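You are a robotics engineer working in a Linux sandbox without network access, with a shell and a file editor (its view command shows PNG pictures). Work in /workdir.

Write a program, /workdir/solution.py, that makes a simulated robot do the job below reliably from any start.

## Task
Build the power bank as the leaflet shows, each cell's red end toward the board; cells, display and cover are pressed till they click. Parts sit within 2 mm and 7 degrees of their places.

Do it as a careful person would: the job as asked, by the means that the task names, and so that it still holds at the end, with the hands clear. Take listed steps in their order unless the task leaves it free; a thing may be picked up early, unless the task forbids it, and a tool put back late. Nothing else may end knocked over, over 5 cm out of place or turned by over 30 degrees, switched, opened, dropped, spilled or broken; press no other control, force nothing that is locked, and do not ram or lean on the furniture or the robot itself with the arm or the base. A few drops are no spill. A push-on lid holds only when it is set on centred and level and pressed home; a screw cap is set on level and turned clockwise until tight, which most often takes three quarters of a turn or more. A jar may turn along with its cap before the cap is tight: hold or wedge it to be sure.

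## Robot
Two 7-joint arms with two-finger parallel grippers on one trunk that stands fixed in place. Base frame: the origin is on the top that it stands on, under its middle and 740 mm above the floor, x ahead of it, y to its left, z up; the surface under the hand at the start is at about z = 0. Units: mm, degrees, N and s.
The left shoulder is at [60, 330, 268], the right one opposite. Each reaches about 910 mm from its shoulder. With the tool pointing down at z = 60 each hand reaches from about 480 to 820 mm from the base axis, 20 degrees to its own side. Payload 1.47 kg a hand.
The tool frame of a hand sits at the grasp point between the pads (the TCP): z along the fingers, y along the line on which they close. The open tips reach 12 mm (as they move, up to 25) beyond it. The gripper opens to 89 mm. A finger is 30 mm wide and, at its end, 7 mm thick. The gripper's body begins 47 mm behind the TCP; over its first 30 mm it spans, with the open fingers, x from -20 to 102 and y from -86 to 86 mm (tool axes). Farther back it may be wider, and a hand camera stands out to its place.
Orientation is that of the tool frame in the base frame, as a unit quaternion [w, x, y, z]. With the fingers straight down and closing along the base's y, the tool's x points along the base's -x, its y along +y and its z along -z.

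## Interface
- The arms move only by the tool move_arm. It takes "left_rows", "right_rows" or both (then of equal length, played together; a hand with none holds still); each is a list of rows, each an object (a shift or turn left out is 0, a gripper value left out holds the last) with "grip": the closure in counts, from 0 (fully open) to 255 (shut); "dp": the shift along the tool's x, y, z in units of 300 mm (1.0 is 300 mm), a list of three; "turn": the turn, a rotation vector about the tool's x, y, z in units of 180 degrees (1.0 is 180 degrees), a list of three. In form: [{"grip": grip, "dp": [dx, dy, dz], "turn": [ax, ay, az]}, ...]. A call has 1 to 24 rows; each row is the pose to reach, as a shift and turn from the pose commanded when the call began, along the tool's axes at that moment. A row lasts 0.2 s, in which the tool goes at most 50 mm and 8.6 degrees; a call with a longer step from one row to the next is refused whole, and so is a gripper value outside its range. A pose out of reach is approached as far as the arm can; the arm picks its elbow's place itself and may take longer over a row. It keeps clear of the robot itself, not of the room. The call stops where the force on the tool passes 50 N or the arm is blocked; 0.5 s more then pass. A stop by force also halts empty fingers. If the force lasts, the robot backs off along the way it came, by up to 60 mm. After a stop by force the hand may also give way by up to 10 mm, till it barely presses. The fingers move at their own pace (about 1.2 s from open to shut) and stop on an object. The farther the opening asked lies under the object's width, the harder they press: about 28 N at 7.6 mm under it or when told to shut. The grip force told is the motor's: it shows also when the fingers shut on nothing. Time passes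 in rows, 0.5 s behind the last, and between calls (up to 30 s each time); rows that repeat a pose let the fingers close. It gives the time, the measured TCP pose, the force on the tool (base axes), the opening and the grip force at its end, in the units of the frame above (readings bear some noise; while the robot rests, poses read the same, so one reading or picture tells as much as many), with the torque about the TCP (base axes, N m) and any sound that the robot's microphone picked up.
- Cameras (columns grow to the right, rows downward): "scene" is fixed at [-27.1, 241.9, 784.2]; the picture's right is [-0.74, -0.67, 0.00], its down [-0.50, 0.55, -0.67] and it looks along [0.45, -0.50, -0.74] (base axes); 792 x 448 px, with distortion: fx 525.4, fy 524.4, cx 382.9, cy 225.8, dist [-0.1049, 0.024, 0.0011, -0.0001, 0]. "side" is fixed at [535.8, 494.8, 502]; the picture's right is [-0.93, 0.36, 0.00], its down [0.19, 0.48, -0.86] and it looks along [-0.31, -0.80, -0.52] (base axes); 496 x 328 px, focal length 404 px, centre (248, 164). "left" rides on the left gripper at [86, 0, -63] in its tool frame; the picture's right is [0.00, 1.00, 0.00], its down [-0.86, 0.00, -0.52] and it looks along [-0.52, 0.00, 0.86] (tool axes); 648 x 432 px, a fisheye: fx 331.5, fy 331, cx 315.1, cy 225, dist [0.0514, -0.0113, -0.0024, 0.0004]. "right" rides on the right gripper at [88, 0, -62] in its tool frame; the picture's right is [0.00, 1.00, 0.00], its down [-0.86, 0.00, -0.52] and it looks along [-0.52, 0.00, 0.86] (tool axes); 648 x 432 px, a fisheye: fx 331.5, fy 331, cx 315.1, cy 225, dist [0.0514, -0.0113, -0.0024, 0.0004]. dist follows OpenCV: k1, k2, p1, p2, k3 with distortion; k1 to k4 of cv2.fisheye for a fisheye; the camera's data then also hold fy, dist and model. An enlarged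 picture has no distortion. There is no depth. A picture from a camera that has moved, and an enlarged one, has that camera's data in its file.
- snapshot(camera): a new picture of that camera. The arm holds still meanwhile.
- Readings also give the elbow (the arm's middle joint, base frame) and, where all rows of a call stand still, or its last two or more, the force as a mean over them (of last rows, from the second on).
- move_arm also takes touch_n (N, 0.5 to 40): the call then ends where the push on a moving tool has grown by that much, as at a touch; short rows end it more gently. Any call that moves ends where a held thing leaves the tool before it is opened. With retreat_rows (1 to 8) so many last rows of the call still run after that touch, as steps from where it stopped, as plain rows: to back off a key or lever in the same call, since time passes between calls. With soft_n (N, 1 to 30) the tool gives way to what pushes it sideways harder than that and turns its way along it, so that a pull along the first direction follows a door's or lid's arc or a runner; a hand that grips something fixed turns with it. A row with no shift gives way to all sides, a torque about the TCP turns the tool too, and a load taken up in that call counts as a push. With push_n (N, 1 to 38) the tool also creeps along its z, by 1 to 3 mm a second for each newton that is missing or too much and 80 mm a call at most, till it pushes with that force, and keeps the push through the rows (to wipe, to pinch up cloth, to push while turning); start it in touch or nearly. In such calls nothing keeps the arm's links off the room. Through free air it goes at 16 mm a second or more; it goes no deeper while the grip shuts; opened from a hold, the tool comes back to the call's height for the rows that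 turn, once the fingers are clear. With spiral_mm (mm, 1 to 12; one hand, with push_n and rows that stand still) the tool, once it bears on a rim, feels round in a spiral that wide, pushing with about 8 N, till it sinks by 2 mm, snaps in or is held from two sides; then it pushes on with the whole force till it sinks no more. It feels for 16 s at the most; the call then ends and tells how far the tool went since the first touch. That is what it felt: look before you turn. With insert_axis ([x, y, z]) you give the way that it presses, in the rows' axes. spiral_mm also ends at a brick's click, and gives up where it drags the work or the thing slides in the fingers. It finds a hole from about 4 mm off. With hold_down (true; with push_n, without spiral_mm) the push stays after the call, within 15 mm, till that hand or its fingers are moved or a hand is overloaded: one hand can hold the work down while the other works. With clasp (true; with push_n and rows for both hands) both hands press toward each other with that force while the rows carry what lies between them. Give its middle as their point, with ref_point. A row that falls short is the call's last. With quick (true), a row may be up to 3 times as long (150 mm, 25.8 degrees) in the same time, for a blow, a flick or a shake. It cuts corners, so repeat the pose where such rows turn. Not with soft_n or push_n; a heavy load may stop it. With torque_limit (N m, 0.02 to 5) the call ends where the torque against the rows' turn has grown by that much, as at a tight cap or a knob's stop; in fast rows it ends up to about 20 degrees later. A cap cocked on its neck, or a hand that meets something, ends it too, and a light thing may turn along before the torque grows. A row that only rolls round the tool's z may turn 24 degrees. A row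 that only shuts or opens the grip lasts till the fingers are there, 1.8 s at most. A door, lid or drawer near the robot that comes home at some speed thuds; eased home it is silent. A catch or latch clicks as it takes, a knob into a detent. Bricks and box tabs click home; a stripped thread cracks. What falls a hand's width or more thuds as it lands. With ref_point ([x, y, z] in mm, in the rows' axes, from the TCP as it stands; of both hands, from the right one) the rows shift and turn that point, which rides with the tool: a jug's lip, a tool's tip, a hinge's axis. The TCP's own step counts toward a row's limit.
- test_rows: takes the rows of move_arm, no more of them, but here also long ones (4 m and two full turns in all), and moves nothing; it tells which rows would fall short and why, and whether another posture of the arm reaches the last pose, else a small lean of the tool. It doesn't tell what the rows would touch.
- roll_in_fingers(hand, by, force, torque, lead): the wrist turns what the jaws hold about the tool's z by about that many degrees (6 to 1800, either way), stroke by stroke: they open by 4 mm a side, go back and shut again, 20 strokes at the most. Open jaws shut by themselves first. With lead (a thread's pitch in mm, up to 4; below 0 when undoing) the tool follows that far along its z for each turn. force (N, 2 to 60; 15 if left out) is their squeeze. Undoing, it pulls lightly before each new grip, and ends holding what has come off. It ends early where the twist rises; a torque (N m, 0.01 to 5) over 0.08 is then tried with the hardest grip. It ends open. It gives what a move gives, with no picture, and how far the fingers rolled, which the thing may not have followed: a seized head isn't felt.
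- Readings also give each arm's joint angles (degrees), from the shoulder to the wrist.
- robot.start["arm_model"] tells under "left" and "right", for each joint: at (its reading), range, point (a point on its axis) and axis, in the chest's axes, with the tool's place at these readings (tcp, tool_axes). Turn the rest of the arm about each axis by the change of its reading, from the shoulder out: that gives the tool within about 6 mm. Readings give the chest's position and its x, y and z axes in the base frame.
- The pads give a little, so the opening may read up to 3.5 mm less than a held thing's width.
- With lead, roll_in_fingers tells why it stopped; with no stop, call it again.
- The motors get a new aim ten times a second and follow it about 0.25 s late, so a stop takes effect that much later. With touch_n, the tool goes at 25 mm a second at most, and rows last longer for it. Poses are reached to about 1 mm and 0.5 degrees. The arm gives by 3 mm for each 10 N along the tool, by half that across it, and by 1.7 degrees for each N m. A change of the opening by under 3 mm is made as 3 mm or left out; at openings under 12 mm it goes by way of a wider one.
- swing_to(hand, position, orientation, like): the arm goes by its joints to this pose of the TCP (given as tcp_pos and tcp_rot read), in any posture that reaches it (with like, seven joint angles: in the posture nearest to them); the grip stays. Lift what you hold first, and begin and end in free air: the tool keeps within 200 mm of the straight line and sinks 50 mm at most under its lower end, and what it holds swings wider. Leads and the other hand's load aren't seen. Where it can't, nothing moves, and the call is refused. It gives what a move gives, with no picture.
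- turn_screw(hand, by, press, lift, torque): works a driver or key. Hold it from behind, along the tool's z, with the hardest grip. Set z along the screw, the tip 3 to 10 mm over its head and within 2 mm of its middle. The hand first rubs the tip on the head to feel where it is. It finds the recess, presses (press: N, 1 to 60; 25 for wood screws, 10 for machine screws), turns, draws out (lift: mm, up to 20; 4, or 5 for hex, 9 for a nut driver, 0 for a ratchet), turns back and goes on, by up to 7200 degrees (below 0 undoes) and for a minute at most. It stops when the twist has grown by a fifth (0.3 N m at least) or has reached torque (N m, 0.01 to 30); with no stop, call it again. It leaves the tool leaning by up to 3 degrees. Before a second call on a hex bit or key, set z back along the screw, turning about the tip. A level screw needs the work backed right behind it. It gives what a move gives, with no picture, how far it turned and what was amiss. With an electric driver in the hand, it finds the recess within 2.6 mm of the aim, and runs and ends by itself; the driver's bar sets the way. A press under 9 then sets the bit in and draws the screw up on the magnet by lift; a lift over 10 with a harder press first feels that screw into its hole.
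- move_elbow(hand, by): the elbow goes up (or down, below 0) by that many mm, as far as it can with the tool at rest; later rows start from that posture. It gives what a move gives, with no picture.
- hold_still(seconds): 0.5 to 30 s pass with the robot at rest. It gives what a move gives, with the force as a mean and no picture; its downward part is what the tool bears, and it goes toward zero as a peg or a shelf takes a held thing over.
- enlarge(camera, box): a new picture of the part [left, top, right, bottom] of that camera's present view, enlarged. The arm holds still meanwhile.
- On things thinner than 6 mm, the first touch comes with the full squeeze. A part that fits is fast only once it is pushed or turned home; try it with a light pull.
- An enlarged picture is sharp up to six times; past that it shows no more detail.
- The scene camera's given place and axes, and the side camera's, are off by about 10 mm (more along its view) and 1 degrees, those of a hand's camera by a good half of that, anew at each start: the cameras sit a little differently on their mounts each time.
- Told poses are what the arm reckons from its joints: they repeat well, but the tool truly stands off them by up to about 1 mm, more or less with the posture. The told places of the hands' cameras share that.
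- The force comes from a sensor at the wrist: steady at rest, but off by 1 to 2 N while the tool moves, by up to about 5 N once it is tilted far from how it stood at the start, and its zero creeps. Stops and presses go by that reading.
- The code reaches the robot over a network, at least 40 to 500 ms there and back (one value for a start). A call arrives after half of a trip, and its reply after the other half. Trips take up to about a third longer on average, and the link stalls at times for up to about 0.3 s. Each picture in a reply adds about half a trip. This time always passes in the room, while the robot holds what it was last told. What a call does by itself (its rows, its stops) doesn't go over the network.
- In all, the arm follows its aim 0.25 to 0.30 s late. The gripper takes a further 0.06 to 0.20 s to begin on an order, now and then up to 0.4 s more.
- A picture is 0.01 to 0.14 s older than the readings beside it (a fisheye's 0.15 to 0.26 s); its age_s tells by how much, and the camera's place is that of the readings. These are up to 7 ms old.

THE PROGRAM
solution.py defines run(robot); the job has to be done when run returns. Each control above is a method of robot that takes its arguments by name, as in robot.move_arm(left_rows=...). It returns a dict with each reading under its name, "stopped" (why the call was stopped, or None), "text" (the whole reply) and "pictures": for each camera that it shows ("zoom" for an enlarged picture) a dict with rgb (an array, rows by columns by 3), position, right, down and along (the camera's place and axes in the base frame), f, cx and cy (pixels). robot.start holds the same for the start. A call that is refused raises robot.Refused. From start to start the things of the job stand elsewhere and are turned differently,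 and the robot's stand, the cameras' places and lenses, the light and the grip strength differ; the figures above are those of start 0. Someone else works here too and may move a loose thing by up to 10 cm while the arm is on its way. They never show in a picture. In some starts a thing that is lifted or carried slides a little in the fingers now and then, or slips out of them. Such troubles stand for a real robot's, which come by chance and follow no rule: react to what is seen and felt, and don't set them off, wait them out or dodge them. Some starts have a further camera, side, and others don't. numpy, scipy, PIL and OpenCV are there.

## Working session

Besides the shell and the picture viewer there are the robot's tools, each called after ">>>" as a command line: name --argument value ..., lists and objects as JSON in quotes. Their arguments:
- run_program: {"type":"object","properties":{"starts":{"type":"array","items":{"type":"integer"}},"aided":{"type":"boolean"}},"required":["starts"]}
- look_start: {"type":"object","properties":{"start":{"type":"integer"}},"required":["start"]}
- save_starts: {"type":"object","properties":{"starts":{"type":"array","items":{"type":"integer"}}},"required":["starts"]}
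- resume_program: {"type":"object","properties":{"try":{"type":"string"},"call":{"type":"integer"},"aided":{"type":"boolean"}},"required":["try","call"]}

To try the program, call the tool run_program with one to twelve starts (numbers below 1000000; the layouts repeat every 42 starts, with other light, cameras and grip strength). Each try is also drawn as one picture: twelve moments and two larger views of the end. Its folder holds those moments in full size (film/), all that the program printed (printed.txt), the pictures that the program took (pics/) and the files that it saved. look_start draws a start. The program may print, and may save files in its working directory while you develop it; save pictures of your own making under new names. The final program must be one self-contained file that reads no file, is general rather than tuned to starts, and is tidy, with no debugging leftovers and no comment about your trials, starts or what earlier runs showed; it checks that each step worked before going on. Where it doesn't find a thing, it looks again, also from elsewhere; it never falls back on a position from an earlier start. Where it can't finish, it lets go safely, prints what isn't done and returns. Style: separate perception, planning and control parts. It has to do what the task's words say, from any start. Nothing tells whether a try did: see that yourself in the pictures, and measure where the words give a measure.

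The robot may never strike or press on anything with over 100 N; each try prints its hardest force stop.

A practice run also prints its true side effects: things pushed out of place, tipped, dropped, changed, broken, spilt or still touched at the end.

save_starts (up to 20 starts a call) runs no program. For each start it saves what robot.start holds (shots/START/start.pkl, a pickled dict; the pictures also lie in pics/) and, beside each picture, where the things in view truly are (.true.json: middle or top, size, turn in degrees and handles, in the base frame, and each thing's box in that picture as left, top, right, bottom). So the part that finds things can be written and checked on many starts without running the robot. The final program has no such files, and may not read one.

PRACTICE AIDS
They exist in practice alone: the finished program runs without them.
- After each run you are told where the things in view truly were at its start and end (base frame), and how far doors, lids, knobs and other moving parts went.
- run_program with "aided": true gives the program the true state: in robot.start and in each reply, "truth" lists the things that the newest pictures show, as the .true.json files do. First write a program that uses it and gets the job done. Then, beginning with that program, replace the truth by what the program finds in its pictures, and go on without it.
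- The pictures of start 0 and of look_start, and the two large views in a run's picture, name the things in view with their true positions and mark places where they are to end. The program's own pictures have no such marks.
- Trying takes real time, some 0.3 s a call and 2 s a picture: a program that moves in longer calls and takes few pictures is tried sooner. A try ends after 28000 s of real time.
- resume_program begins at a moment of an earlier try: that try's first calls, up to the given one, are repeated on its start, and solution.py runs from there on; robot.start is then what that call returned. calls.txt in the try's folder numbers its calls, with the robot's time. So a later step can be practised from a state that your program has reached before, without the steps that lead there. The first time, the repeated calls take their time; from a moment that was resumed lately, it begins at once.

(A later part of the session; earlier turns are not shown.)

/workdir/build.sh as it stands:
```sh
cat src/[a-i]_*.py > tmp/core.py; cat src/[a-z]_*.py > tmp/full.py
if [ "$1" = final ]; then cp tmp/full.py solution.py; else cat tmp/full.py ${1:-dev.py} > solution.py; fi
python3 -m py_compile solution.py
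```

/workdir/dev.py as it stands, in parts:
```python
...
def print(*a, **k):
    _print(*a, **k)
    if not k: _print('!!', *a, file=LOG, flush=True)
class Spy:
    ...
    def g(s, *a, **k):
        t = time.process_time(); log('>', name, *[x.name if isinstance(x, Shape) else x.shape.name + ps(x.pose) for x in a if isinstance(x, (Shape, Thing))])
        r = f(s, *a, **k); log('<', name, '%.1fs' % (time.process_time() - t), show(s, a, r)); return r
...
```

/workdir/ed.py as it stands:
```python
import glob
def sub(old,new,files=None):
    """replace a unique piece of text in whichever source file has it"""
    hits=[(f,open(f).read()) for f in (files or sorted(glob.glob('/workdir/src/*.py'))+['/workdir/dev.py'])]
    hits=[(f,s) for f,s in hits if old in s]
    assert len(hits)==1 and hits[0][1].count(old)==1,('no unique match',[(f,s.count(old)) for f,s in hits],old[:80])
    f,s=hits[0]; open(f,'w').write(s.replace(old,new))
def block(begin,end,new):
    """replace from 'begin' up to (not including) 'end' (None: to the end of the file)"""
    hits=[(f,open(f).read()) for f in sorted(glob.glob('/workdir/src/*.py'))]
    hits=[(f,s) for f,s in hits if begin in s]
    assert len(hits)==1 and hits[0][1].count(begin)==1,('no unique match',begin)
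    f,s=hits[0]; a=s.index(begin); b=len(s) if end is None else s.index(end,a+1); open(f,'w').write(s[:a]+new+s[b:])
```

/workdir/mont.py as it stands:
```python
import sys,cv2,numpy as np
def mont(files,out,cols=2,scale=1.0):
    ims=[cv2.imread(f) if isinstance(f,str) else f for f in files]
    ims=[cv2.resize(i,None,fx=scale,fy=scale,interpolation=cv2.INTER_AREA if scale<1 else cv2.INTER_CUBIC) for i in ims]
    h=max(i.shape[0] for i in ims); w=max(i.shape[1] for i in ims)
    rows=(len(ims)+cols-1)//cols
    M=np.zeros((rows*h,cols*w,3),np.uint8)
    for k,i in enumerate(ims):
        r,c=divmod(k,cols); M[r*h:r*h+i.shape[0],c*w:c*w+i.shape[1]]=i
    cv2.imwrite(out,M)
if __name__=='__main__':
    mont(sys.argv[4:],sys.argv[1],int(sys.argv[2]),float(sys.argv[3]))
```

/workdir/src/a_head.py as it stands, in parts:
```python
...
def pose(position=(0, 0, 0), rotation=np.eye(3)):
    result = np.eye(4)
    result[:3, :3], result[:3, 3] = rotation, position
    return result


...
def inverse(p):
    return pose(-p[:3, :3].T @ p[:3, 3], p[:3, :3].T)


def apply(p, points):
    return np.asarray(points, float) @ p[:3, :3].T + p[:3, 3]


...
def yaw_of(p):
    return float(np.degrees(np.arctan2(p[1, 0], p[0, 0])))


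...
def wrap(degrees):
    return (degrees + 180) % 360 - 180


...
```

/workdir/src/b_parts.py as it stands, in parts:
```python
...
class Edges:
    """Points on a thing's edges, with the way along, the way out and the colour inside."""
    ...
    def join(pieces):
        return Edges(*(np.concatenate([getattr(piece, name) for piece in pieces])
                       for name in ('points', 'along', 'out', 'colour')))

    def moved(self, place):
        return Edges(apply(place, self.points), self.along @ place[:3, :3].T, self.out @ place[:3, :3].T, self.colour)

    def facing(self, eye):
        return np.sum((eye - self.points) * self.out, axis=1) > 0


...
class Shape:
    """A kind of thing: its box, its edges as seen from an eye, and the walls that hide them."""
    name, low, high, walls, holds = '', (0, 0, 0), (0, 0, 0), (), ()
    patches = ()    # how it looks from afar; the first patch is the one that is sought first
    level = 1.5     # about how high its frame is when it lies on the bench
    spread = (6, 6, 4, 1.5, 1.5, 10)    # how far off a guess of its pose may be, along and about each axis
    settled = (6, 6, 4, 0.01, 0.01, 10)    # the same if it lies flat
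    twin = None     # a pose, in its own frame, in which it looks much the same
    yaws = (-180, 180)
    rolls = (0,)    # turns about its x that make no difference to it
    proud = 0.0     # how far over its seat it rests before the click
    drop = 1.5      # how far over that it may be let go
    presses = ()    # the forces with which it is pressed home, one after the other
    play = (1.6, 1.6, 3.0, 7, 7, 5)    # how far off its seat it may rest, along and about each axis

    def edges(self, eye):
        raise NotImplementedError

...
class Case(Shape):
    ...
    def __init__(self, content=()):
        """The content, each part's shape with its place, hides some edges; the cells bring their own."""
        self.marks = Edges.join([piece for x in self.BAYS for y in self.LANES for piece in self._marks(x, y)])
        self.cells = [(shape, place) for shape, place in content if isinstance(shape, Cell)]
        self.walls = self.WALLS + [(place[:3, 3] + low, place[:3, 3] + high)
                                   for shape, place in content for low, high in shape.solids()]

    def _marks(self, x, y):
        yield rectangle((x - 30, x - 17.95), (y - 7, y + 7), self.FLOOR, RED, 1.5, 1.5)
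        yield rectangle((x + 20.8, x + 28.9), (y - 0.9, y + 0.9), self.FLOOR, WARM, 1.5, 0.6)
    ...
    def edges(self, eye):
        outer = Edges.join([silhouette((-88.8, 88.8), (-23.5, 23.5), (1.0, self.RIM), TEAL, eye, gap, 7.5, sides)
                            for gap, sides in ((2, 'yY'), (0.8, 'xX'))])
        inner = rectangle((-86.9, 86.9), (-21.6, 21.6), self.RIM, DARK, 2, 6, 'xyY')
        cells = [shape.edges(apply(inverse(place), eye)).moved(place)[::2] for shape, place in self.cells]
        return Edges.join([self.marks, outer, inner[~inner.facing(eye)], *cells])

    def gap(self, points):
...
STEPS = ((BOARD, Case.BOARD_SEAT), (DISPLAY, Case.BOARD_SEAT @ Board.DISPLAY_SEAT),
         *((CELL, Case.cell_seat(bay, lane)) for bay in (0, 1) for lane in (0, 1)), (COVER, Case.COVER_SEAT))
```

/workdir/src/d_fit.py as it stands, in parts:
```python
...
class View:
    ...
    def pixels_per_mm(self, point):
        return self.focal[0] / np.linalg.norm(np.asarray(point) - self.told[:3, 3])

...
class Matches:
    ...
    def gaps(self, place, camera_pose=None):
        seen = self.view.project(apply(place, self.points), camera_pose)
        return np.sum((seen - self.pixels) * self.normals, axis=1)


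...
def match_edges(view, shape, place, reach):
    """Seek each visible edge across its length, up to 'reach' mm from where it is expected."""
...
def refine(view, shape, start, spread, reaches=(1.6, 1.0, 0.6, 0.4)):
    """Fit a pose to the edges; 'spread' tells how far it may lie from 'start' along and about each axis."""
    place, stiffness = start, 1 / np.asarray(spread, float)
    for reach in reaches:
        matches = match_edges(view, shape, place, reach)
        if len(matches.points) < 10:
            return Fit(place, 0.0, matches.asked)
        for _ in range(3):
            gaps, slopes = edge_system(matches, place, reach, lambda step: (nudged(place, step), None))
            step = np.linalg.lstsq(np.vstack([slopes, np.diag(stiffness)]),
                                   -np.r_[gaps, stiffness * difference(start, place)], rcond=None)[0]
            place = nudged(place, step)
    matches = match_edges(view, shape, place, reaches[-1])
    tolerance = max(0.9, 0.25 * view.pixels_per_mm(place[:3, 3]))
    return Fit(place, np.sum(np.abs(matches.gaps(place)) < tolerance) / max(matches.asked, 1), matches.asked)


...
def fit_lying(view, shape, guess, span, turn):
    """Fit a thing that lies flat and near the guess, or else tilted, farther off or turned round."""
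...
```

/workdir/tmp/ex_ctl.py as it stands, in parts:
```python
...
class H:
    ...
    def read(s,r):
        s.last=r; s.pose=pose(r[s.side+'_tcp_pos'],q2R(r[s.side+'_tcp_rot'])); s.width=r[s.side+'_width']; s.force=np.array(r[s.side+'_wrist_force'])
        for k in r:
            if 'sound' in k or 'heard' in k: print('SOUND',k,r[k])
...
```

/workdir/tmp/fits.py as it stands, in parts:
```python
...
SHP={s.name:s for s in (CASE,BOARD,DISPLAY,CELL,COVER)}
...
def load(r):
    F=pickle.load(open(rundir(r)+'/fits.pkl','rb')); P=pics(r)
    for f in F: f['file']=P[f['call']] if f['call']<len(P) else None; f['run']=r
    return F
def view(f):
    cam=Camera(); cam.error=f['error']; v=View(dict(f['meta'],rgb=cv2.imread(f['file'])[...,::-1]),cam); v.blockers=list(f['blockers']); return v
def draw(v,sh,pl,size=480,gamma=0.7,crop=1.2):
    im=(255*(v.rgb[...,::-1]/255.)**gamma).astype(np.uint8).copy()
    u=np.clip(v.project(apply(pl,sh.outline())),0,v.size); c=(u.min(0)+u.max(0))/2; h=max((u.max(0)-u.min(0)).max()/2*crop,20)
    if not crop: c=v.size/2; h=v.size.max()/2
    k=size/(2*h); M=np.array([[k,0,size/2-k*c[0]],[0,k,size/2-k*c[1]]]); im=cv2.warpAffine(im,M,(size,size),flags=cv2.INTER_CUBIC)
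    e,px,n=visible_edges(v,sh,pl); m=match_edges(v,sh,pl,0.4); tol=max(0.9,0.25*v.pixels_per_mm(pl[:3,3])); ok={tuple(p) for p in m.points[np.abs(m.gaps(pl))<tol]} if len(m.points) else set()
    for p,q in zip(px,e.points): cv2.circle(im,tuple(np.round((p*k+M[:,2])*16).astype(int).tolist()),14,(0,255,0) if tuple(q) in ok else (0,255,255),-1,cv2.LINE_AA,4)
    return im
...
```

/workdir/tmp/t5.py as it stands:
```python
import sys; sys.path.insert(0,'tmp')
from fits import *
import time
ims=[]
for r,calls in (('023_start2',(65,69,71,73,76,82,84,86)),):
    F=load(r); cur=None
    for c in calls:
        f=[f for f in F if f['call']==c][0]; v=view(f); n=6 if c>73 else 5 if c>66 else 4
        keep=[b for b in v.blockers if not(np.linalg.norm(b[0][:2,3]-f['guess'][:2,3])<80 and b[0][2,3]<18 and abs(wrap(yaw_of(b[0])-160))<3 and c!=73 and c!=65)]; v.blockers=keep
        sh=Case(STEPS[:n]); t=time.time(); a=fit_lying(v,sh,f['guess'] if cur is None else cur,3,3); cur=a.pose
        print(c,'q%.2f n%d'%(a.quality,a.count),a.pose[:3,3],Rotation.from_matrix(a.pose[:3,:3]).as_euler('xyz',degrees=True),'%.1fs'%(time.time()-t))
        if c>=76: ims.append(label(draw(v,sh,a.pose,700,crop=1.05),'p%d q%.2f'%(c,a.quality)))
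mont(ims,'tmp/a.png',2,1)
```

```bash
cd /workdir && cat src/f_arm.py src/g_plan.py; cat tmp/fits.py
```

```text
# ======================================================================== planning

class Arm:
    """Kinematics of one arm. Joint angles come in batches, one posture a row."""

    def __init__(self, start, side):
        model = start['arm_model'][side]
        chest = pose(start['chest position'], np.array(start['chest axes']).T)
        points, axes = apply(chest, model['point']), unit(model['axis']) @ chest[:3, :3].T
        tool = chest @ pose(model['tcp'], Rotation.from_matrix(np.array(model['tool_axes']).T).as_matrix())
        self.limits = np.array(model['range'], float)
        self._set_chain(points, axes, tool)
        links = self.links(-np.array([model['at']], float))[0]
        self._set_chain(np.array([apply(link, p) for link, p in zip(links, points)]),
                        np.array([link[:3, :3] @ a for link, a in zip(links, axes)]), links[6] @ tool)
        self.shoulder = self.points[0]
        self.signs = np.sign(self.axes[:, 1] + self.axes[:, 2])

    def _set_chain(self, points, axes, tool):
        self.points, self.axes, self.tool = points, axes, tool
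        self._twists = np.zeros((7, 4, 4))
        for twist, p, (x, y, z) in zip(self._twists, points, axes):
            twist[:3, :3] = (0, -z, y), (z, 0, -x), (-y, x, 0)
            twist[:3, 3] = -twist[:3, :3] @ p
        self._squares = self._twists @ self._twists

    def links(self, angles):
        """How each link has moved from where it is when all joints read zero."""
        a = np.radians(angles)[..., None, None]
        result = np.eye(4) + np.sin(a) * self._twists + (1 - np.cos(a)) * self._squares
        for joint in range(1, 7):
            result[:, joint] = result[:, joint - 1] @ result[:, joint]
        return result

    def tools(self, angles):
        return self.links(angles)[:, 6] @ self.tool

    def step(self, angles, targets, damping=1e-4):
        """One least joint step toward the tool poses, as the arm takes it; and the gaps before it."""
        links = self.links(angles)
        tools = links[:, 6] @ self.tool
        axes = np.einsum('njab,jb->nja', links[..., :3, :3], self.axes)
        points = np.einsum('njab,jb->nja', links[..., :3, :3], self.points) + links[..., :3, 3]
        slopes = np.concatenate([np.cross(axes, tools[:, None, :3, 3] - points) / 300, axes], axis=2)
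        turns = Rotation.from_matrix(targets[:, :3, :3] @ tools[:, :3, :3].transpose(0, 2, 1)).as_rotvec()
        gaps = np.c_[(targets[:, :3, 3] - tools[:, :3, 3]) / 300, turns]
        normal = slopes.transpose(0, 2, 1) @ slopes + damping * np.eye(6)
        change = np.degrees(slopes @ np.linalg.solve(normal, gaps[..., None]))[..., 0]
        change *= 30 / np.maximum(np.abs(change).max(axis=1, keepdims=True), 30)
        return angles + change, 300 * np.linalg.norm(gaps, axis=1)

    def solve(self, seeds, targets, rounds=25):
        """Postures near the seeds that reach the tool poses, and which of them do."""
        angles = np.array(seeds, float)
        targets = np.broadcast_to(targets, (len(angles), 4, 4))
        for _ in range(rounds):
            angles, gaps = self.step(angles, targets, 2e-3)
            angles[:, ::2] = wrap(angles[:, ::2])
        return angles, gaps < 0.5

    def room_to_limits(self, angles):
        return np.minimum(angles - self.limits[:, 0], self.limits[:, 1] - angles).min(axis=-1)

    def follow(self, angles, paths, slack=0.0):
        """The postures along paths of tool poses (path, step, 4, 4), and which paths the arm can keep to."""
        postures, kept = np.empty((*paths.shape[:2], 7)), np.ones(len(paths), bool)
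        angles = np.broadcast_to(angles, (len(paths), 7))
        for index in range(paths.shape[1]):
            after, gaps = self.step(self.step(angles, paths[:, index])[0], paths[:, index])
            kept &= (gaps < 7 + slack) & (np.abs(after - angles).max(axis=1) < 22 + slack)
            postures[:, index] = angles = after
        return postures, kept


def spheres_along(a, b, radius, count):
    return np.c_[np.linspace(a, b, count), np.full(count, radius)]


# Spheres round the links, by link, from the shoulder with all joints at zero.
LINK_SPHERES = {0: spheres_along((0, 0, -250), (0, 0, 0), 50, 7),
                1: np.r_[spheres_along((0, 65, 0), (0, 65, 130), 52, 4), [(0, 0, 170, 50)]],
                2: spheres_along((10, 0, 220), (52, 0, 293), 52, 2),
                3: np.r_[spheres_along((52, -70, 293), (0, -65, 370), 52, 2), [(-25, -20, 430, 52)]],
                4: [(-25, 0, 500, 46), (-25, -35, 570, 44), (-25, -35, 635, 42)],
                5: [(-25, 0, 635, 42), (-63, 0, 645, 46), (-101, 0, 635, 46), (-101, 0, 690, 42)]}
DOWN = np.diag([-1.0, 1.0, -1.0])
OPEN = 89.0


def tip_reach(width):
    """How far the finger tips reach beyond the TCP; they swing on an arc."""
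    return np.sqrt(55 ** 2 - (width / 2 - 9) ** 2) - 30.05


def hand_spheres(width):
    """Points on the fingers and spheres round the rest of the hand, in the tool frame."""
    half, tip = width / 2, tip_reach(width)
    one_side = [(x, half + y, tip + z, 0) for x in np.linspace(-15, 15, 5) for y, z in ((0, 0), (7, 0))]
    one_side += [(x, half + 13, tip + z, 0) for x in (-15, 0, 15) for z in (-11, -30)]
    one_side += [(0, half + 17, tip - 48, 17), (0, 39 + 0.37 * width, -36 - 0.33 * width, 18),
                 (0, 24, -72, 33), (0, 10, -115, 39)]
    middle = [(0, 0, -172, 55), (-40, 0, -94, 26), (-40, 0, -112, 26), (94, 0, -81, 22), (65, 0, -115, 12)]
    return np.r_[one_side, np.multiply(one_side, (1, -1, 1, 1)), middle]


def course_of(tool):
    """A tool pose as position, heading and lean (about the base's x and y), which blend well."""
    axis = np.cross((0, 0, -1), tool[:3, 2])
    lean = unit(axis) * np.degrees(np.arctan2(np.linalg.norm(axis), -tool[2, 2]))
    return np.r_[tool[:3, 3], yaw_of(rotvec(-lean) @ tool[:3, :3] @ DOWN), lean[:2]]


def poses_of(courses):
    courses = np.atleast_2d(courses)
    result = np.tile(np.eye(4), (len(courses), 1, 1))
    result[:, :3, :3] = rotvec(courses[:, [4, 5, 3]] * (1, 1, 0)) @ rotvec(courses[:, [3]] * (0, 0, 1)) @ DOWN
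    result[:, :3, 3] = courses[:, :3]
    return result


def path_through(courses, stride=30.0, turn=7.0):
    """Tool poses, one a row, from the first course through the others."""
    steps = [courses[0]]
    for a, b in zip(courses[:-1], courses[1:]):
        count = max(np.linalg.norm((b - a)[:3]) / stride, np.linalg.norm((b - a)[3:]) / turn)
        steps.extend(np.linspace(a, b, int(np.ceil(count - 1e-3)) + 1)[1:])
    return poses_of(np.array(steps))


def courses_through(*tools):
    """The courses of tool poses, each reached from the last by the shorter turn."""
    courses = np.array([course_of(tool) for tool in tools])
    courses[:, 3] = np.unwrap(courses[:, 3], period=360)
    return courses


def straight_path(start, goal, stride=30.0):
    return path_through(courses_through(start, goal), stride)


@dataclass(eq=False)
class Load:
    """What moves with the tool: the fingers' opening and perhaps a part, placed in the tool frame."""
    width: float
    shape: Shape = None
    place: np.ndarray = None

    def spheres(self):
        points = np.zeros((0, 3)) if self.shape is None else apply(self.place, self.shape.outline())
        return np.r_[hand_spheres(self.width), np.c_[points, np.zeros(len(points))]]


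class Room:
    """The bench with its walls, the robot's own stand, the resting arm and the leaflet."""
    SIDE_WALL = -500.0

    def __init__(self, own_base, other_base):
        self.own_base, self.other_base = own_base[:2], other_base[:2]
        self.leaflet = None

    def gap(self, points):
        """Distance of points from all that stands fast, but for the table top and the arm in use."""
        x, y, z = np.moveaxis(points, -1, 0)
        gaps = [y - self.SIDE_WALL - 3,
                np.maximum(np.hypot(x, y) - 62, z - 80),
                box_distance(points, np.eye(4), (-92, -36, 72), (92, 36, 122)),
                segment_distance(points, (0, 0, 110), (-170, 0, 820)) - 28,
                np.linalg.norm(points[..., :2] - self.other_base, axis=-1) - 125,
                np.maximum(self.other_base[1] - 45 - y, 320 - z)]
        if self.leaflet is None:
            return np.min([*gaps, np.maximum(415 - x, 415 - x + (z - 10) * 0.73) * 0.8, 575 - x], axis=0)
        back_wall = self.leaflet.pose[0, 3] + Leaflet.high[1] - 45 * (z > 240)
        return np.min([*gaps, self.leaflet.gap(points) - 4, back_wall - x], axis=0)

    def base_gap(self, points):
        return np.maximum(np.linalg.norm(points[..., :2] - self.own_base, axis=-1) - 68, points[..., 2] - 18)


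@dataclass
class Move:
    """One move of a plan: through free air, or straight."""
    goal: np.ndarray
    load: Load
    things: tuple = ()
    free: bool = False


@dataclass
class Beginning:
    """The posture from which a plan begins, and whether the arm has to swing into it first."""
    angles: np.ndarray
    tool: np.ndarray
    swing: bool = False


class Planner:
    """Finds ways on which the arm, the hand and what it holds stay clear of everything."""
    HUB = np.array([335.0, -50.0, 100.0])
    VIAS = ((330, -150), (360, -280), (270, -120), (420, -400))
    SWIVELS = (15, -20, 50, -55, 85)
    JOINT_MARGIN = 4.0

    def __init__(self, arm, room):
        self.arm, self.room = arm, room
        self.owners = np.array([link for link, group in LINK_SPHERES.items() for _ in group])
        spheres = np.concatenate(list(LINK_SPHERES.values()))
        self.centres, self.radii = spheres[:, :3] + arm.shoulder, spheres[:, 3]
        # At the hub the arm can change its posture while the hand stays nearly in place.
        hub = poses_of(np.r_[self.HUB, 180 + self.bearing(self.HUB), 0, 0])
        self.hub = hub[0]
        self.hub_postures = [arm.solve(self.seeds(hub, swivel), hub)[0][0] for swivel in self.SWIVELS]

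    def bearing(self, points):
        away = np.asarray(points)[..., :2] - self.arm.shoulder[:2]
        return np.degrees(np.arctan2(away[..., 1], away[..., 0]))

    # ---- clearances; each is a margin that must not fall below zero

    def hand_margins(self, tools, load, things):
        """Margins of the hand's spheres at tool poses (..., 4, 4), and their places."""
        spheres = load.spheres()
        points = spheres[:, :3] @ np.swapaxes(tools[..., :3, :3], -1, -2) + tools[..., None, :3, 3]
        gaps = np.minimum(self.room.gap(points), self.room.base_gap(points))
        hand = np.arange(len(spheres)) < len(hand_spheres(load.width))
        low = hand & (points[..., 2] - spheres[:, 3] < 60)
        if low.any():
            near = points[low]
            gaps[low] = np.min([gaps[low], near[:, 2] - 1.2, *(thing.gap(near) - 0.8 for thing in things)], axis=0)
        return gaps - spheres[:, 3] + 8 * ~hand, points

    def margins(self, postures, load, things):
        """Margins of the hand, the links and the joints in postures (n, 7)."""
        links = self.arm.links(postures)
        hand, points = self.hand_margins(links[:, 6] @ self.arm.tool, load, things)
        moved = links[:, self.owners]
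        centres = np.einsum('nsab,sb->nsa', moved[..., :3, :3], self.centres) + moved[..., :3, 3]
        inner, outer = self.owners <= 1, self.owners >= 5
        walls = (self.room.gap(centres) - self.radii - np.where(self.owners <= 3, 22, 8))[:, self.owners > 0]
        ends = np.concatenate([points, centres[:, outer]], axis=1)
        sizes = np.r_[load.spheres()[:, 3], self.radii[outer]]
        own = np.min([np.linalg.norm(ends - centre[:, None], axis=-1) - radius for centre, radius
                      in zip(centres[:, inner].swapaxes(0, 1), self.radii[inner])], axis=0) - sizes - 12
        joints = np.minimum(postures - self.arm.limits[:, 0], self.arm.limits[:, 1] - postures)
        return np.concatenate([hand, walls, own, joints - self.JOINT_MARGIN], axis=1)

    def first_clear(self, angles, paths, load, things=(), slack=0.0):
        """The first of the paths that is clear and the posture at its end, or None.

        A margin that is short already at the start must not grow shorter."""
        length = max(map(len, paths))
        padded = np.array([path[np.minimum(np.arange(length), len(path) - 1)] for path in paths])
        postures, kept = self.arm.follow(angles, padded, slack)
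        kept &= self.arm.room_to_limits(postures).min(axis=1) > 0
        for path, along in zip(itertools.compress(paths, kept), postures[kept]):
            margins = self.margins(along[:len(path)], load, things)
            if np.all(margins >= np.minimum(margins[0], 0) - 0.5 - slack):
                return path, along[-1]
        return None

    # ---- ways through free air

    def lifted(self, tool, load, height):
        spheres = load.spheres()
        lowest = np.min(apply(tool, spheres[:, :3])[:, 2] - spheres[:, 3])
        return course_of(raised(tool, max(0.0, height - lowest)))

    def way(self, angles, start, goal, load, things, slack=0.0):
        """A clear path to the goal: up, across (straight or by the middle of the bench), down."""
        height = max([32.0, *(thing.top + 9 for thing in things)])
        begin, end = course_of(start), course_of(goal)
        a, b = self.lifted(start, load, height), self.lifted(goal, load, height)
        short = wrap(b[3] - a[3])
        direct, detours = [], [[] for _ in self.VIAS]
        for turn in (short, short - np.copysign(360, short)):
            b[3] = end[3] = a[3] + turn
            direct.append([begin, a, b.copy(), end.copy()])
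            for paths, via in zip(detours, self.VIAS):
                for turned, leaned in itertools.product(((0.5, 0.5), (0, 1), (1, 1), (0, 0)), (0, 1)):
                    middle = [np.r_[via, max(a[2], b[2]), a[3] + share * turn, leaned * near[4:]]
                              for share, near in zip(turned, (a, b))]
                    paths.append([begin, a, *middle, b.copy(), end.copy()])
        for group in (direct, *detours):
            paths = [self.kept_high(path_through(courses), load, height, start, goal) for courses in group]
            found = self.first_clear(angles, paths, load, things, slack)
            if found:
                return found
        return None

    @staticmethod
    def kept_high(path, load, height, start, goal):
        """The path raised wherever a turn of the hand would dip its load, but for over its two ends."""
        spheres = load.spheres()
        lowest = np.min(path[:, 2, :3] @ spheres[:, :3].T + path[:, 2, 3:] - spheres[:, 3], axis=1)
        away = np.min([np.abs(path - end)[:, :2].max(axis=(1, 2)) for end in (start, goal)], axis=0) > 1e-3
        path[:, 2, 3] += away * np.maximum(height - lowest, 0)
        return path

    def path_for(self, angles, start, move, slack=0.0):
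        if move.free:
            return self.way(angles, start, move.goal, move.load, move.things, slack)
        return self.first_clear(angles, [straight_path(start, move.goal, 12.0)], move.load, move.things, slack)

    def rehearse(self, angles, start, moves, slack=0.0):
        """The posture after these moves, made one after the other; None if the arm can't make them."""
        for move in moves:
            found = self.path_for(angles, start, move, slack)
            if found is None:
                return None
            angles, start = found[1], move.goal
        return angles

    # ---- postures

    def seeds(self, tools, swivel):
        """Rough postures for tool poses, with the elbow swung round by so much."""
        bearing = self.bearing(tools[:, :3, 3])
        heading = np.degrees(np.arctan2(-tools[:, 1, 0], -tools[:, 0, 0]))
        angles = np.tile([0.0, 0, swivel, 130, 0, 50, 0], (len(tools), 1))
        angles[:, 0], angles[:, 6] = bearing - swivel, wrap(180 + bearing - heading)
        return angles * self.arm.signs

    def reachable(self, tools, load):
        """For each tool pose and swivel: whether a clear posture reaches it."""
        result = np.zeros((len(tools), len(self.SWIVELS)), bool)
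        for index, swivel in enumerate(self.SWIVELS):
            angles, reached = self.arm.solve(self.seeds(tools, swivel), tools)
            result[:, index] = reached & (self.margins(angles, load, ()).min(axis=1) >= 0)
        return result

    def beginnings(self, here, swivels):
        """Where a plan may begin: as the arm stands, or at the hub in one of the given swivels."""
        return [here, *(Beginning(angles, self.hub, True) for angles in itertools.compress(self.hub_postures, swivels))]

    def first_possible(self, here, choices):
        """The beginning and the index of the first list of moves that can be made, else None."""
        swivels = [self.reachable(moves[-1].goal[None], moves[-1].load)[0] for moves in choices]
        for stay in (True, False):
            for index, moves in enumerate(choices):
                for begin in self.beginnings(here, swivels[index]) if swivels[index].any() else ():
                    if begin.swing != stay and self.rehearse(begin.angles, begin.tool, moves) is not None:
                        return begin, index
        return None
import sys; sys.path.insert(0,'.'); sys.path.insert(0,'tmp')
from full import *
import pickle,glob,os
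from mont import mont
np.set_printoptions(precision=2,suppress=True,linewidth=200)
SHP={s.name:s for s in (CASE,BOARD,DISPLAY,CELL,COVER)}
def rundir(r): return glob.glob('runs/%s*'%r)[0] if not os.path.isdir(r) else r
def pics(r): return [f for f in sorted(glob.glob(rundir(r)+'/pics/*.png'),key=lambda f:int(os.path.basename(f).split('_')[0])) if not os.path.basename(f).startswith('000')]
def load(r):
    F=pickle.load(open(rundir(r)+'/fits.pkl','rb')); P=pics(r)
    for f in F: f['file']=P[f['call']] if f['call']<len(P) else None; f['run']=r
    return F
def view(f):
    cam=Camera(); cam.error=f['error']; v=View(dict(f['meta'],rgb=cv2.imread(f['file'])[...,::-1]),cam); v.blockers=list(f['blockers']); return v
def draw(v,sh,pl,size=480,gamma=0.7,crop=1.2):
    im=(255*(v.rgb[...,::-1]/255.)**gamma).astype(np.uint8).copy()
    u=np.clip(v.project(apply(pl,sh.outline())),0,v.size); c=(u.min(0)+u.max(0))/2; h=max((u.max(0)-u.min(0)).max()/2*crop,20)
    if not crop: c=v.size/2; h=v.size.max()/2
    k=size/(2*h); M=np.array([[k,0,size/2-k*c[0]],[0,k,size/2-k*c[1]]]); im=cv2.warpAffine(im,M,(size,size),flags=cv2.INTER_CUBIC)
    e,px,n=visible_edges(v,sh,pl); m=match_edges(v,sh,pl,0.4); tol=max(0.9,0.25*v.pixels_per_mm(pl[:3,3])); ok={tuple(p) for p in m.points[np.abs(m.gaps(pl))<tol]} if len(m.points) else set()
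    for p,q in zip(px,e.points): cv2.circle(im,tuple(np.round((p*k+M[:,2])*16).astype(int).tolist()),14,(0,255,0) if tuple(q) in ok else (0,255,255),-1,cv2.LINE_AA,4)
    return im
def label(im,t): cv2.putText(im,t,(4,16),0,0.5,(255,255,255),3); cv2.putText(im,t,(4,16),0,0.5,(0,0,0),1); return im
if __name__=='__main__':
    ims=[]; crop=1.2
    for a in sys.argv[1:]:
        if a=='full': crop=0; continue
        if '_' in a: F=load(a); continue
        fs=[f for f in F if f['call']==int(a)]
        if not fs: ims.append(label(cv2.resize(cv2.imread(pics(F[0]['run'])[int(a)]),(480,320)),'p'+a)); continue
        f=max(fs,key=lambda f:f['q']); ims.append(label(draw(view(f),SHP[f['shape']],f['pose'],crop=crop),'%s p%s %s q%.2f n%d'%(f['run'],a,f['shape'],f['q'],f['n'])))
    mont(ims,'tmp/a.png',3,1)
```

```bash
cd /workdir && sh build.sh && OMP_NUM_THREADS=1 timeout 200 python3 tmp/t5.py
```

```text
65 q0.88 n366 [ 323.3  -111.49    2.45] [  0.23   1.66 160.27] 0.2s
69 q0.68 n454 [ 323.71 -111.4     2.6 ] [  0.23   1.8  160.28] 0.4s
71 q0.67 n434 [ 323.87 -111.15    2.56] [  0.24   1.99 160.23] 0.4s
73 q0.77 n294 [ 323.85 -111.42    2.51] [  0.26   2.09 160.27] 0.2s
76 q0.70 n356 [ 323.53 -111.81    2.77] [  0.23   2.18 159.98] 0.4s
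82 q0.66 n578 [ 324.89 -107.62    2.36] [  0.15   1.98 159.79] 0.5s
84 q0.51 n499 [ 324.37 -107.15    2.56] [ -0.94   1.5  160.02] 0.4s
86 q0.74 n349 [ 325.07 -107.51    2.31] [ -0.88   1.73 159.94] 0.4s
```

View /workdir/tmp/a.png

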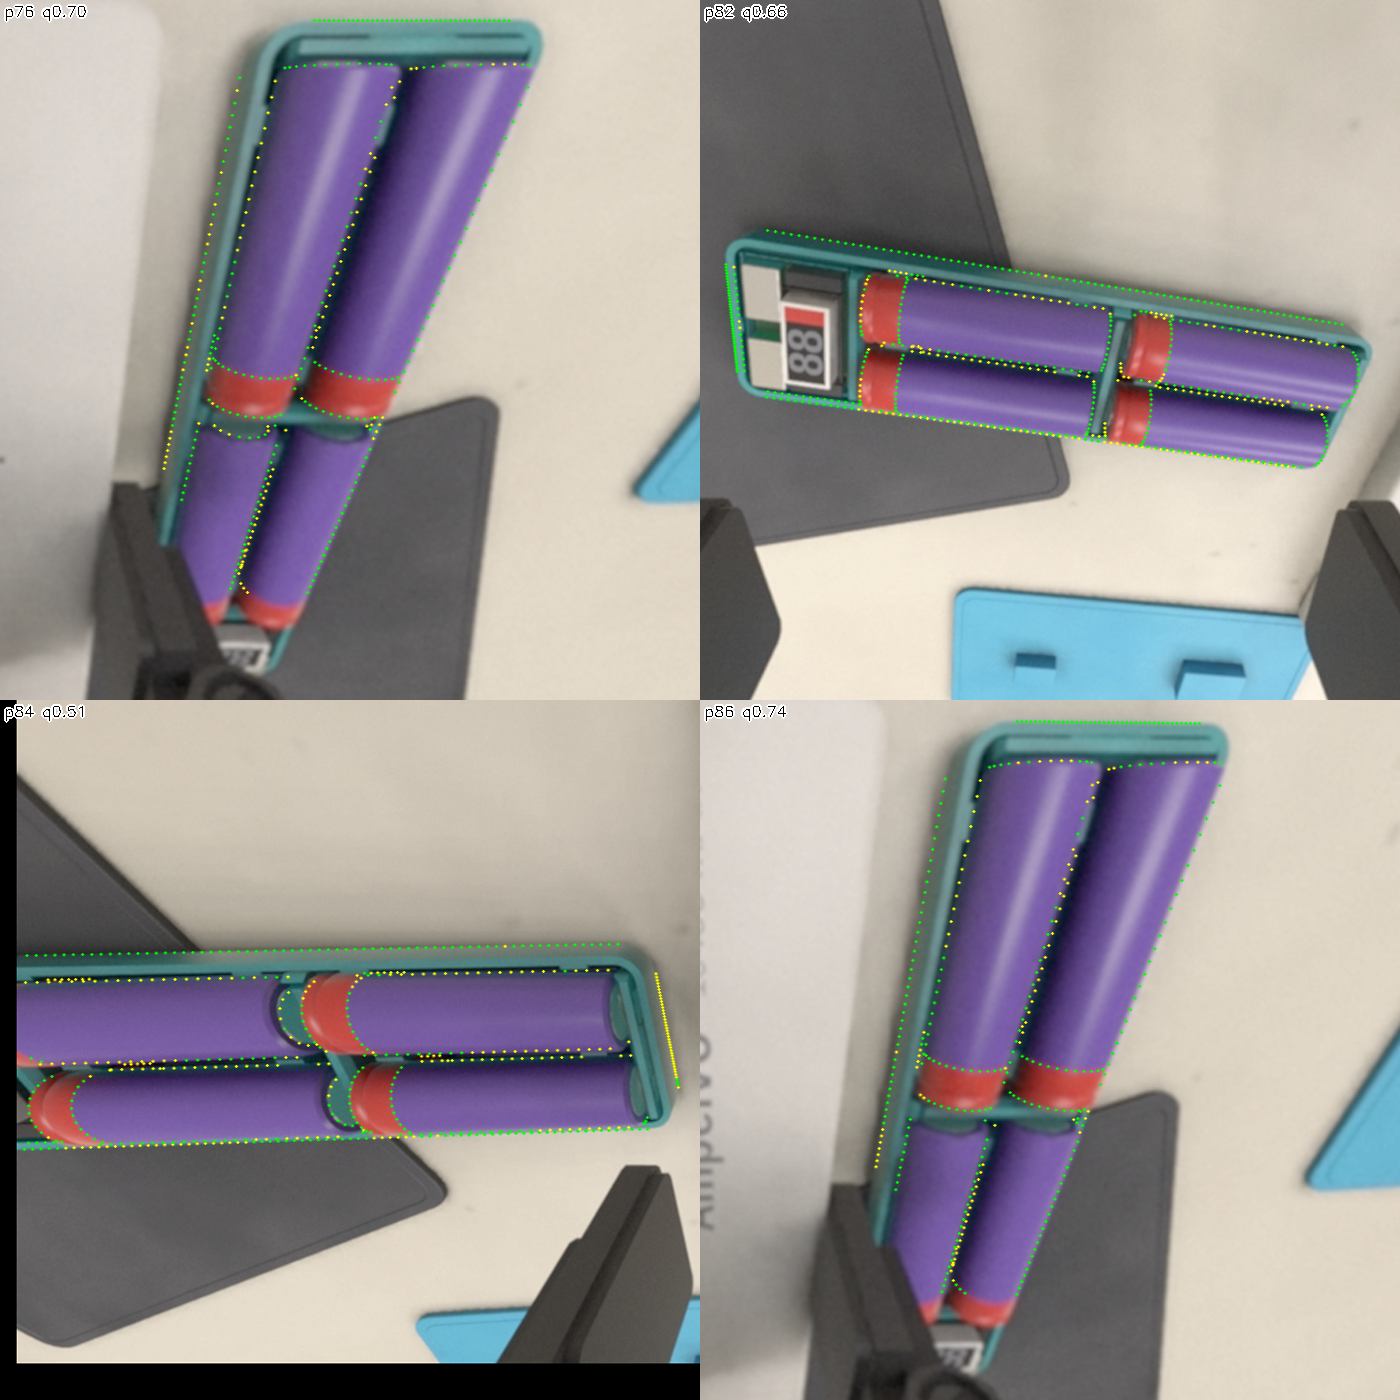

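```bash
cd /workdir && cat > tmp/t6.py <<'E'
import sys; sys.path.insert(0,'tmp')
from fits import *
for r,calls in (('023_start2',(69,71,73,76,82,84,86)),):
    F=load(r); cur=None
    for c in calls:
        f=[f for f in F if f['call']==c][0]; v=view(f); n=6 if c>73 else 5 if c>66 else 4
        keep=[b for b in v.blockers if not(np.linalg.norm(b[0][:2,3]-f['guess'][:2,3])<80 and b[0][2,3]<18 and abs(wrap(yaw_of(b[0])-160))<3 and c!=73 and c!=65)]; v.blockers=keep
        sh=Case(STEPS[:n]); a=fit_lying(v,sh,f['guess'] if cur is None else cur,3,3); cur=a.pose
        m=match_edges(v,sh,a.pose,0.8); g=m.gaps(a.pose)/v.pixels_per_mm(a.pose[:3,3])
        print(c,'ppm %.1f'%v.pixels_per_mm(a.pose[:3,3]),'found %.2f'%(len(g)/m.asked),[round(np.sum(abs(g)<t)/m.asked,2) for t in (.25,.35,.5,.7)])
        long=(m.points[:,2]>10)&(np.abs(m.points[:,0]-50)<20); 
        for y0,y1 in((-25,-11),(-11,0),(0,11),(11,25)):
            k=(m.points[:,1]>y0)&(m.points[:,1]<y1)&(np.abs(m.points[:,0]-55)<20)&(np.abs(np.abs(m.points[:,1])-23.5)>0.1)&(m.points[:,2]>3)
            if k.any(): print('   ',y0,k.sum(),'%.2f'%np.median(g[k]),end='')
        print()
E
OMP_NUM_THREADS=1 timeout 200 python3 tmp/t6.py
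```

```text
69 ppm 3.5 found 0.93 [np.float64(0.68), np.float64(0.8), np.float64(0.85), np.float64(0.91)]
    -25 19 -0.32
71 ppm 3.4 found 0.90 [np.float64(0.66), np.float64(0.73), np.float64(0.8), np.float64(0.86)]
    -25 17 -0.43
73 ppm 3.5 found 0.92 [np.float64(0.75), np.float64(0.81), np.float64(0.85), np.float64(0.89)]
    -11 3 0.75    11 20 -0.16
76 ppm 1.3 found 0.83 [np.float64(0.47), np.float64(0.54), np.float64(0.62), np.float64(0.7)]
    -25 17 0.11    0 17 -0.26    11 16 0.91
82 ppm 2.3 found 0.89 [np.float64(0.54), np.float64(0.63), np.float64(0.7), np.float64(0.76)]
    -25 17 0.05    0 17 -0.28    11 16 0.43
84 ppm 2.6 found 0.75 [np.float64(0.4), np.float64(0.52), np.float64(0.64), np.float64(0.68)]
    -25 17 0.32    0 17 -0.51    11 9 0.62
86 ppm 1.3 found 0.85 [np.float64(0.46), np.float64(0.55), np.float64(0.63), np.float64(0.73)]
    -25 17 0.38    0 17 -0.42    11 16 0.81
```

```bash
cd /workdir && cat > tmp/e40.py <<'E'
from ed import *
sub('''        cells = [shape.edges(apply(inverse(place), eye)).moved(place)[::2] for shape, place in self.cells]
        return Edges.join([self.marks, outer, inner[~inner.facing(eye)], *cells])
''','''        pieces = [self.marks, outer, inner[~inner.facing(eye)]]
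        for shape, place in self.cells:
            cell = shape.edges(apply(inverse(place), eye)).moved(place)
            # Of a cell's long edges, only an outer and upper one stands out well.
            sharp = (cell.out[:, 1] * place[1, 3] > 0) & (cell.out[:, 2] > 0)
            pieces.append(cell[sharp | (np.abs(cell.along[:, 0]) < 0.9)])
        return Edges.join(pieces)
''')
E
PYTHONPATH=. python3 tmp/e40.py && sh build.sh && OMP_NUM_THREADS=1 timeout 200 python3 tmp/t5.py
```

```text
65 q0.89 n374 [ 323.29 -111.47    2.45] [  0.07   1.63 160.28] 0.2s
69 q0.73 n521 [ 323.72 -111.36    2.52] [  0.1    1.73 160.28] 0.4s
71 q0.72 n505 [ 323.89 -111.1     2.48] [  0.14   1.9  160.25] 0.4s
73 q0.84 n289 [ 323.85 -111.4     2.43] [  0.13   2.04 160.28] 0.2s
76 q0.72 n432 [ 323.5  -111.81    2.84] [  0.08   2.19 160.09] 0.4s
82 q0.78 n623 [ 324.9  -107.67    2.35] [ -0.02   1.97 159.79] 0.2s
84 q0.63 n511 [ 324.65 -107.31    2.36] [ -0.27   1.69 160.01] 0.5s
86 q0.87 n356 [ 324.97 -107.72    2.54] [ -0.3    1.91 160.02] 0.2s
```

View /workdir/tmp/a.png

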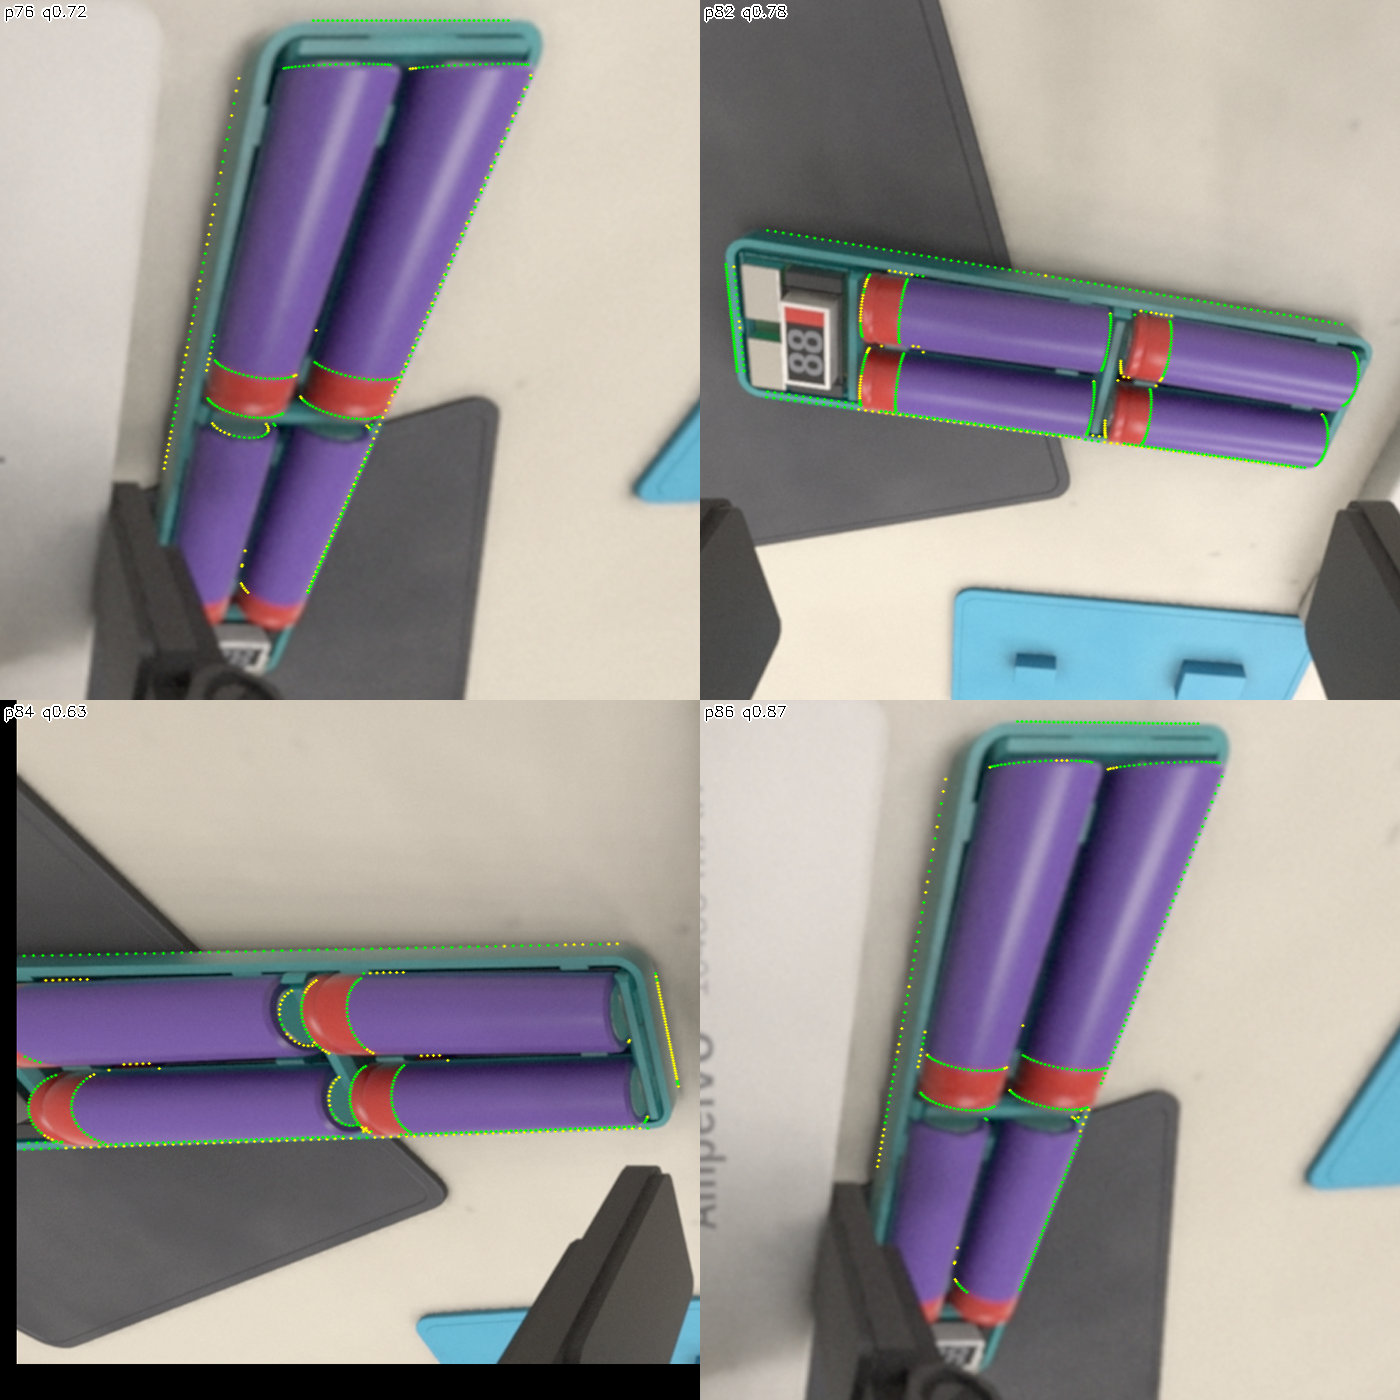

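```bash
cd /workdir && cat > tmp/e41.py <<'E'
from ed import *
sub('''        self.marks = Edges.join([piece for x in self.BAYS for y in self.LANES for piece in self._marks(x, y)])
        self.cells = [(shape, place) for shape, place in content if isinstance(shape, Cell)]
''','''        self.cells = [(shape, place) for shape, place in content if isinstance(shape, Cell)]
        taken = [tuple(place[:2, 3]) for _, place in self.cells]
        self.marks = [piece for spot in itertools.product(self.BAYS, self.LANES) if spot not in taken
                      for piece in self._marks(*spot)]
        self.tolerance = 0.4 if self.cells else Shape.tolerance
''')
sub("pieces = [self.marks, outer,", "pieces = [*self.marks, outer,")
sub('''    twin = None     #''','''    tolerance = 0.25    # how far an edge in a picture may be from its place
    twin = None     #''')
sub('''    matches = match_edges(view, shape, place, reaches[-1])
    tolerance = max(0.9, 0.25 * view.pixels_per_mm(place[:3, 3]))
''','''    matches = match_edges(view, shape, place, 1.6 * shape.tolerance)
    tolerance = shape.tolerance * max(3.6, view.pixels_per_mm(place[:3, 3]))
''')
E
PYTHONPATH=. python3 tmp/e41.py && sh build.sh && OMP_NUM_THREADS=1 timeout 200 python3 tmp/t5.py
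python3 - <<'E'
s=open('/workdir/tmp/fits.py').read()
s=s.replace("def view(f):","def shape_of(f): return Case([(SHP[n],p) for n,p in f.get('content',())]) if f['shape']=='case' else SHP[f['shape']]\ndef view(f):")
s=s.replace("draw(view(f),SHP[f['shape']],","draw(view(f),shape_of(f),")
s=s.replace("m=match_edges(v,sh,pl,0.4); tol=max(0.9,0.25*v.pixels_per_mm(pl[:3,3]))","m=match_edges(v,sh,pl,1.6*sh.tolerance); tol=sh.tolerance*max(3.6,v.pixels_per_mm(pl[:3,3]))")
open('/workdir/tmp/fits.py','w').write(s)
E
```

```text
65 q0.92 n345 [ 323.12 -111.38    2.12] [ -0.06   1.   160.28] 0.2s
69 q0.87 n523 [ 323.67 -111.28    2.42] [ -0.09   1.29 160.37] 0.2s
71 q0.85 n505 [ 323.85 -111.04    2.42] [ -0.07   1.55 160.33] 0.2s
73 q0.92 n288 [ 323.85 -111.37    2.35] [ -0.06   1.9  160.29] 0.2s
76 q0.79 n421 [ 323.51 -111.75    2.76] [ -0.11   2.11 160.15] 0.2s
82 q0.85 n600 [ 324.91 -107.65    2.34] [ -0.19   1.95 159.81] 0.2s
84 q0.84 n485 [ 324.24 -107.24    2.61] [ -1.13   1.46 160.17] 0.2s
86 q0.95 n344 [ 324.97 -107.61    2.45] [ -1.15   1.75 160.16] 0.1s
```

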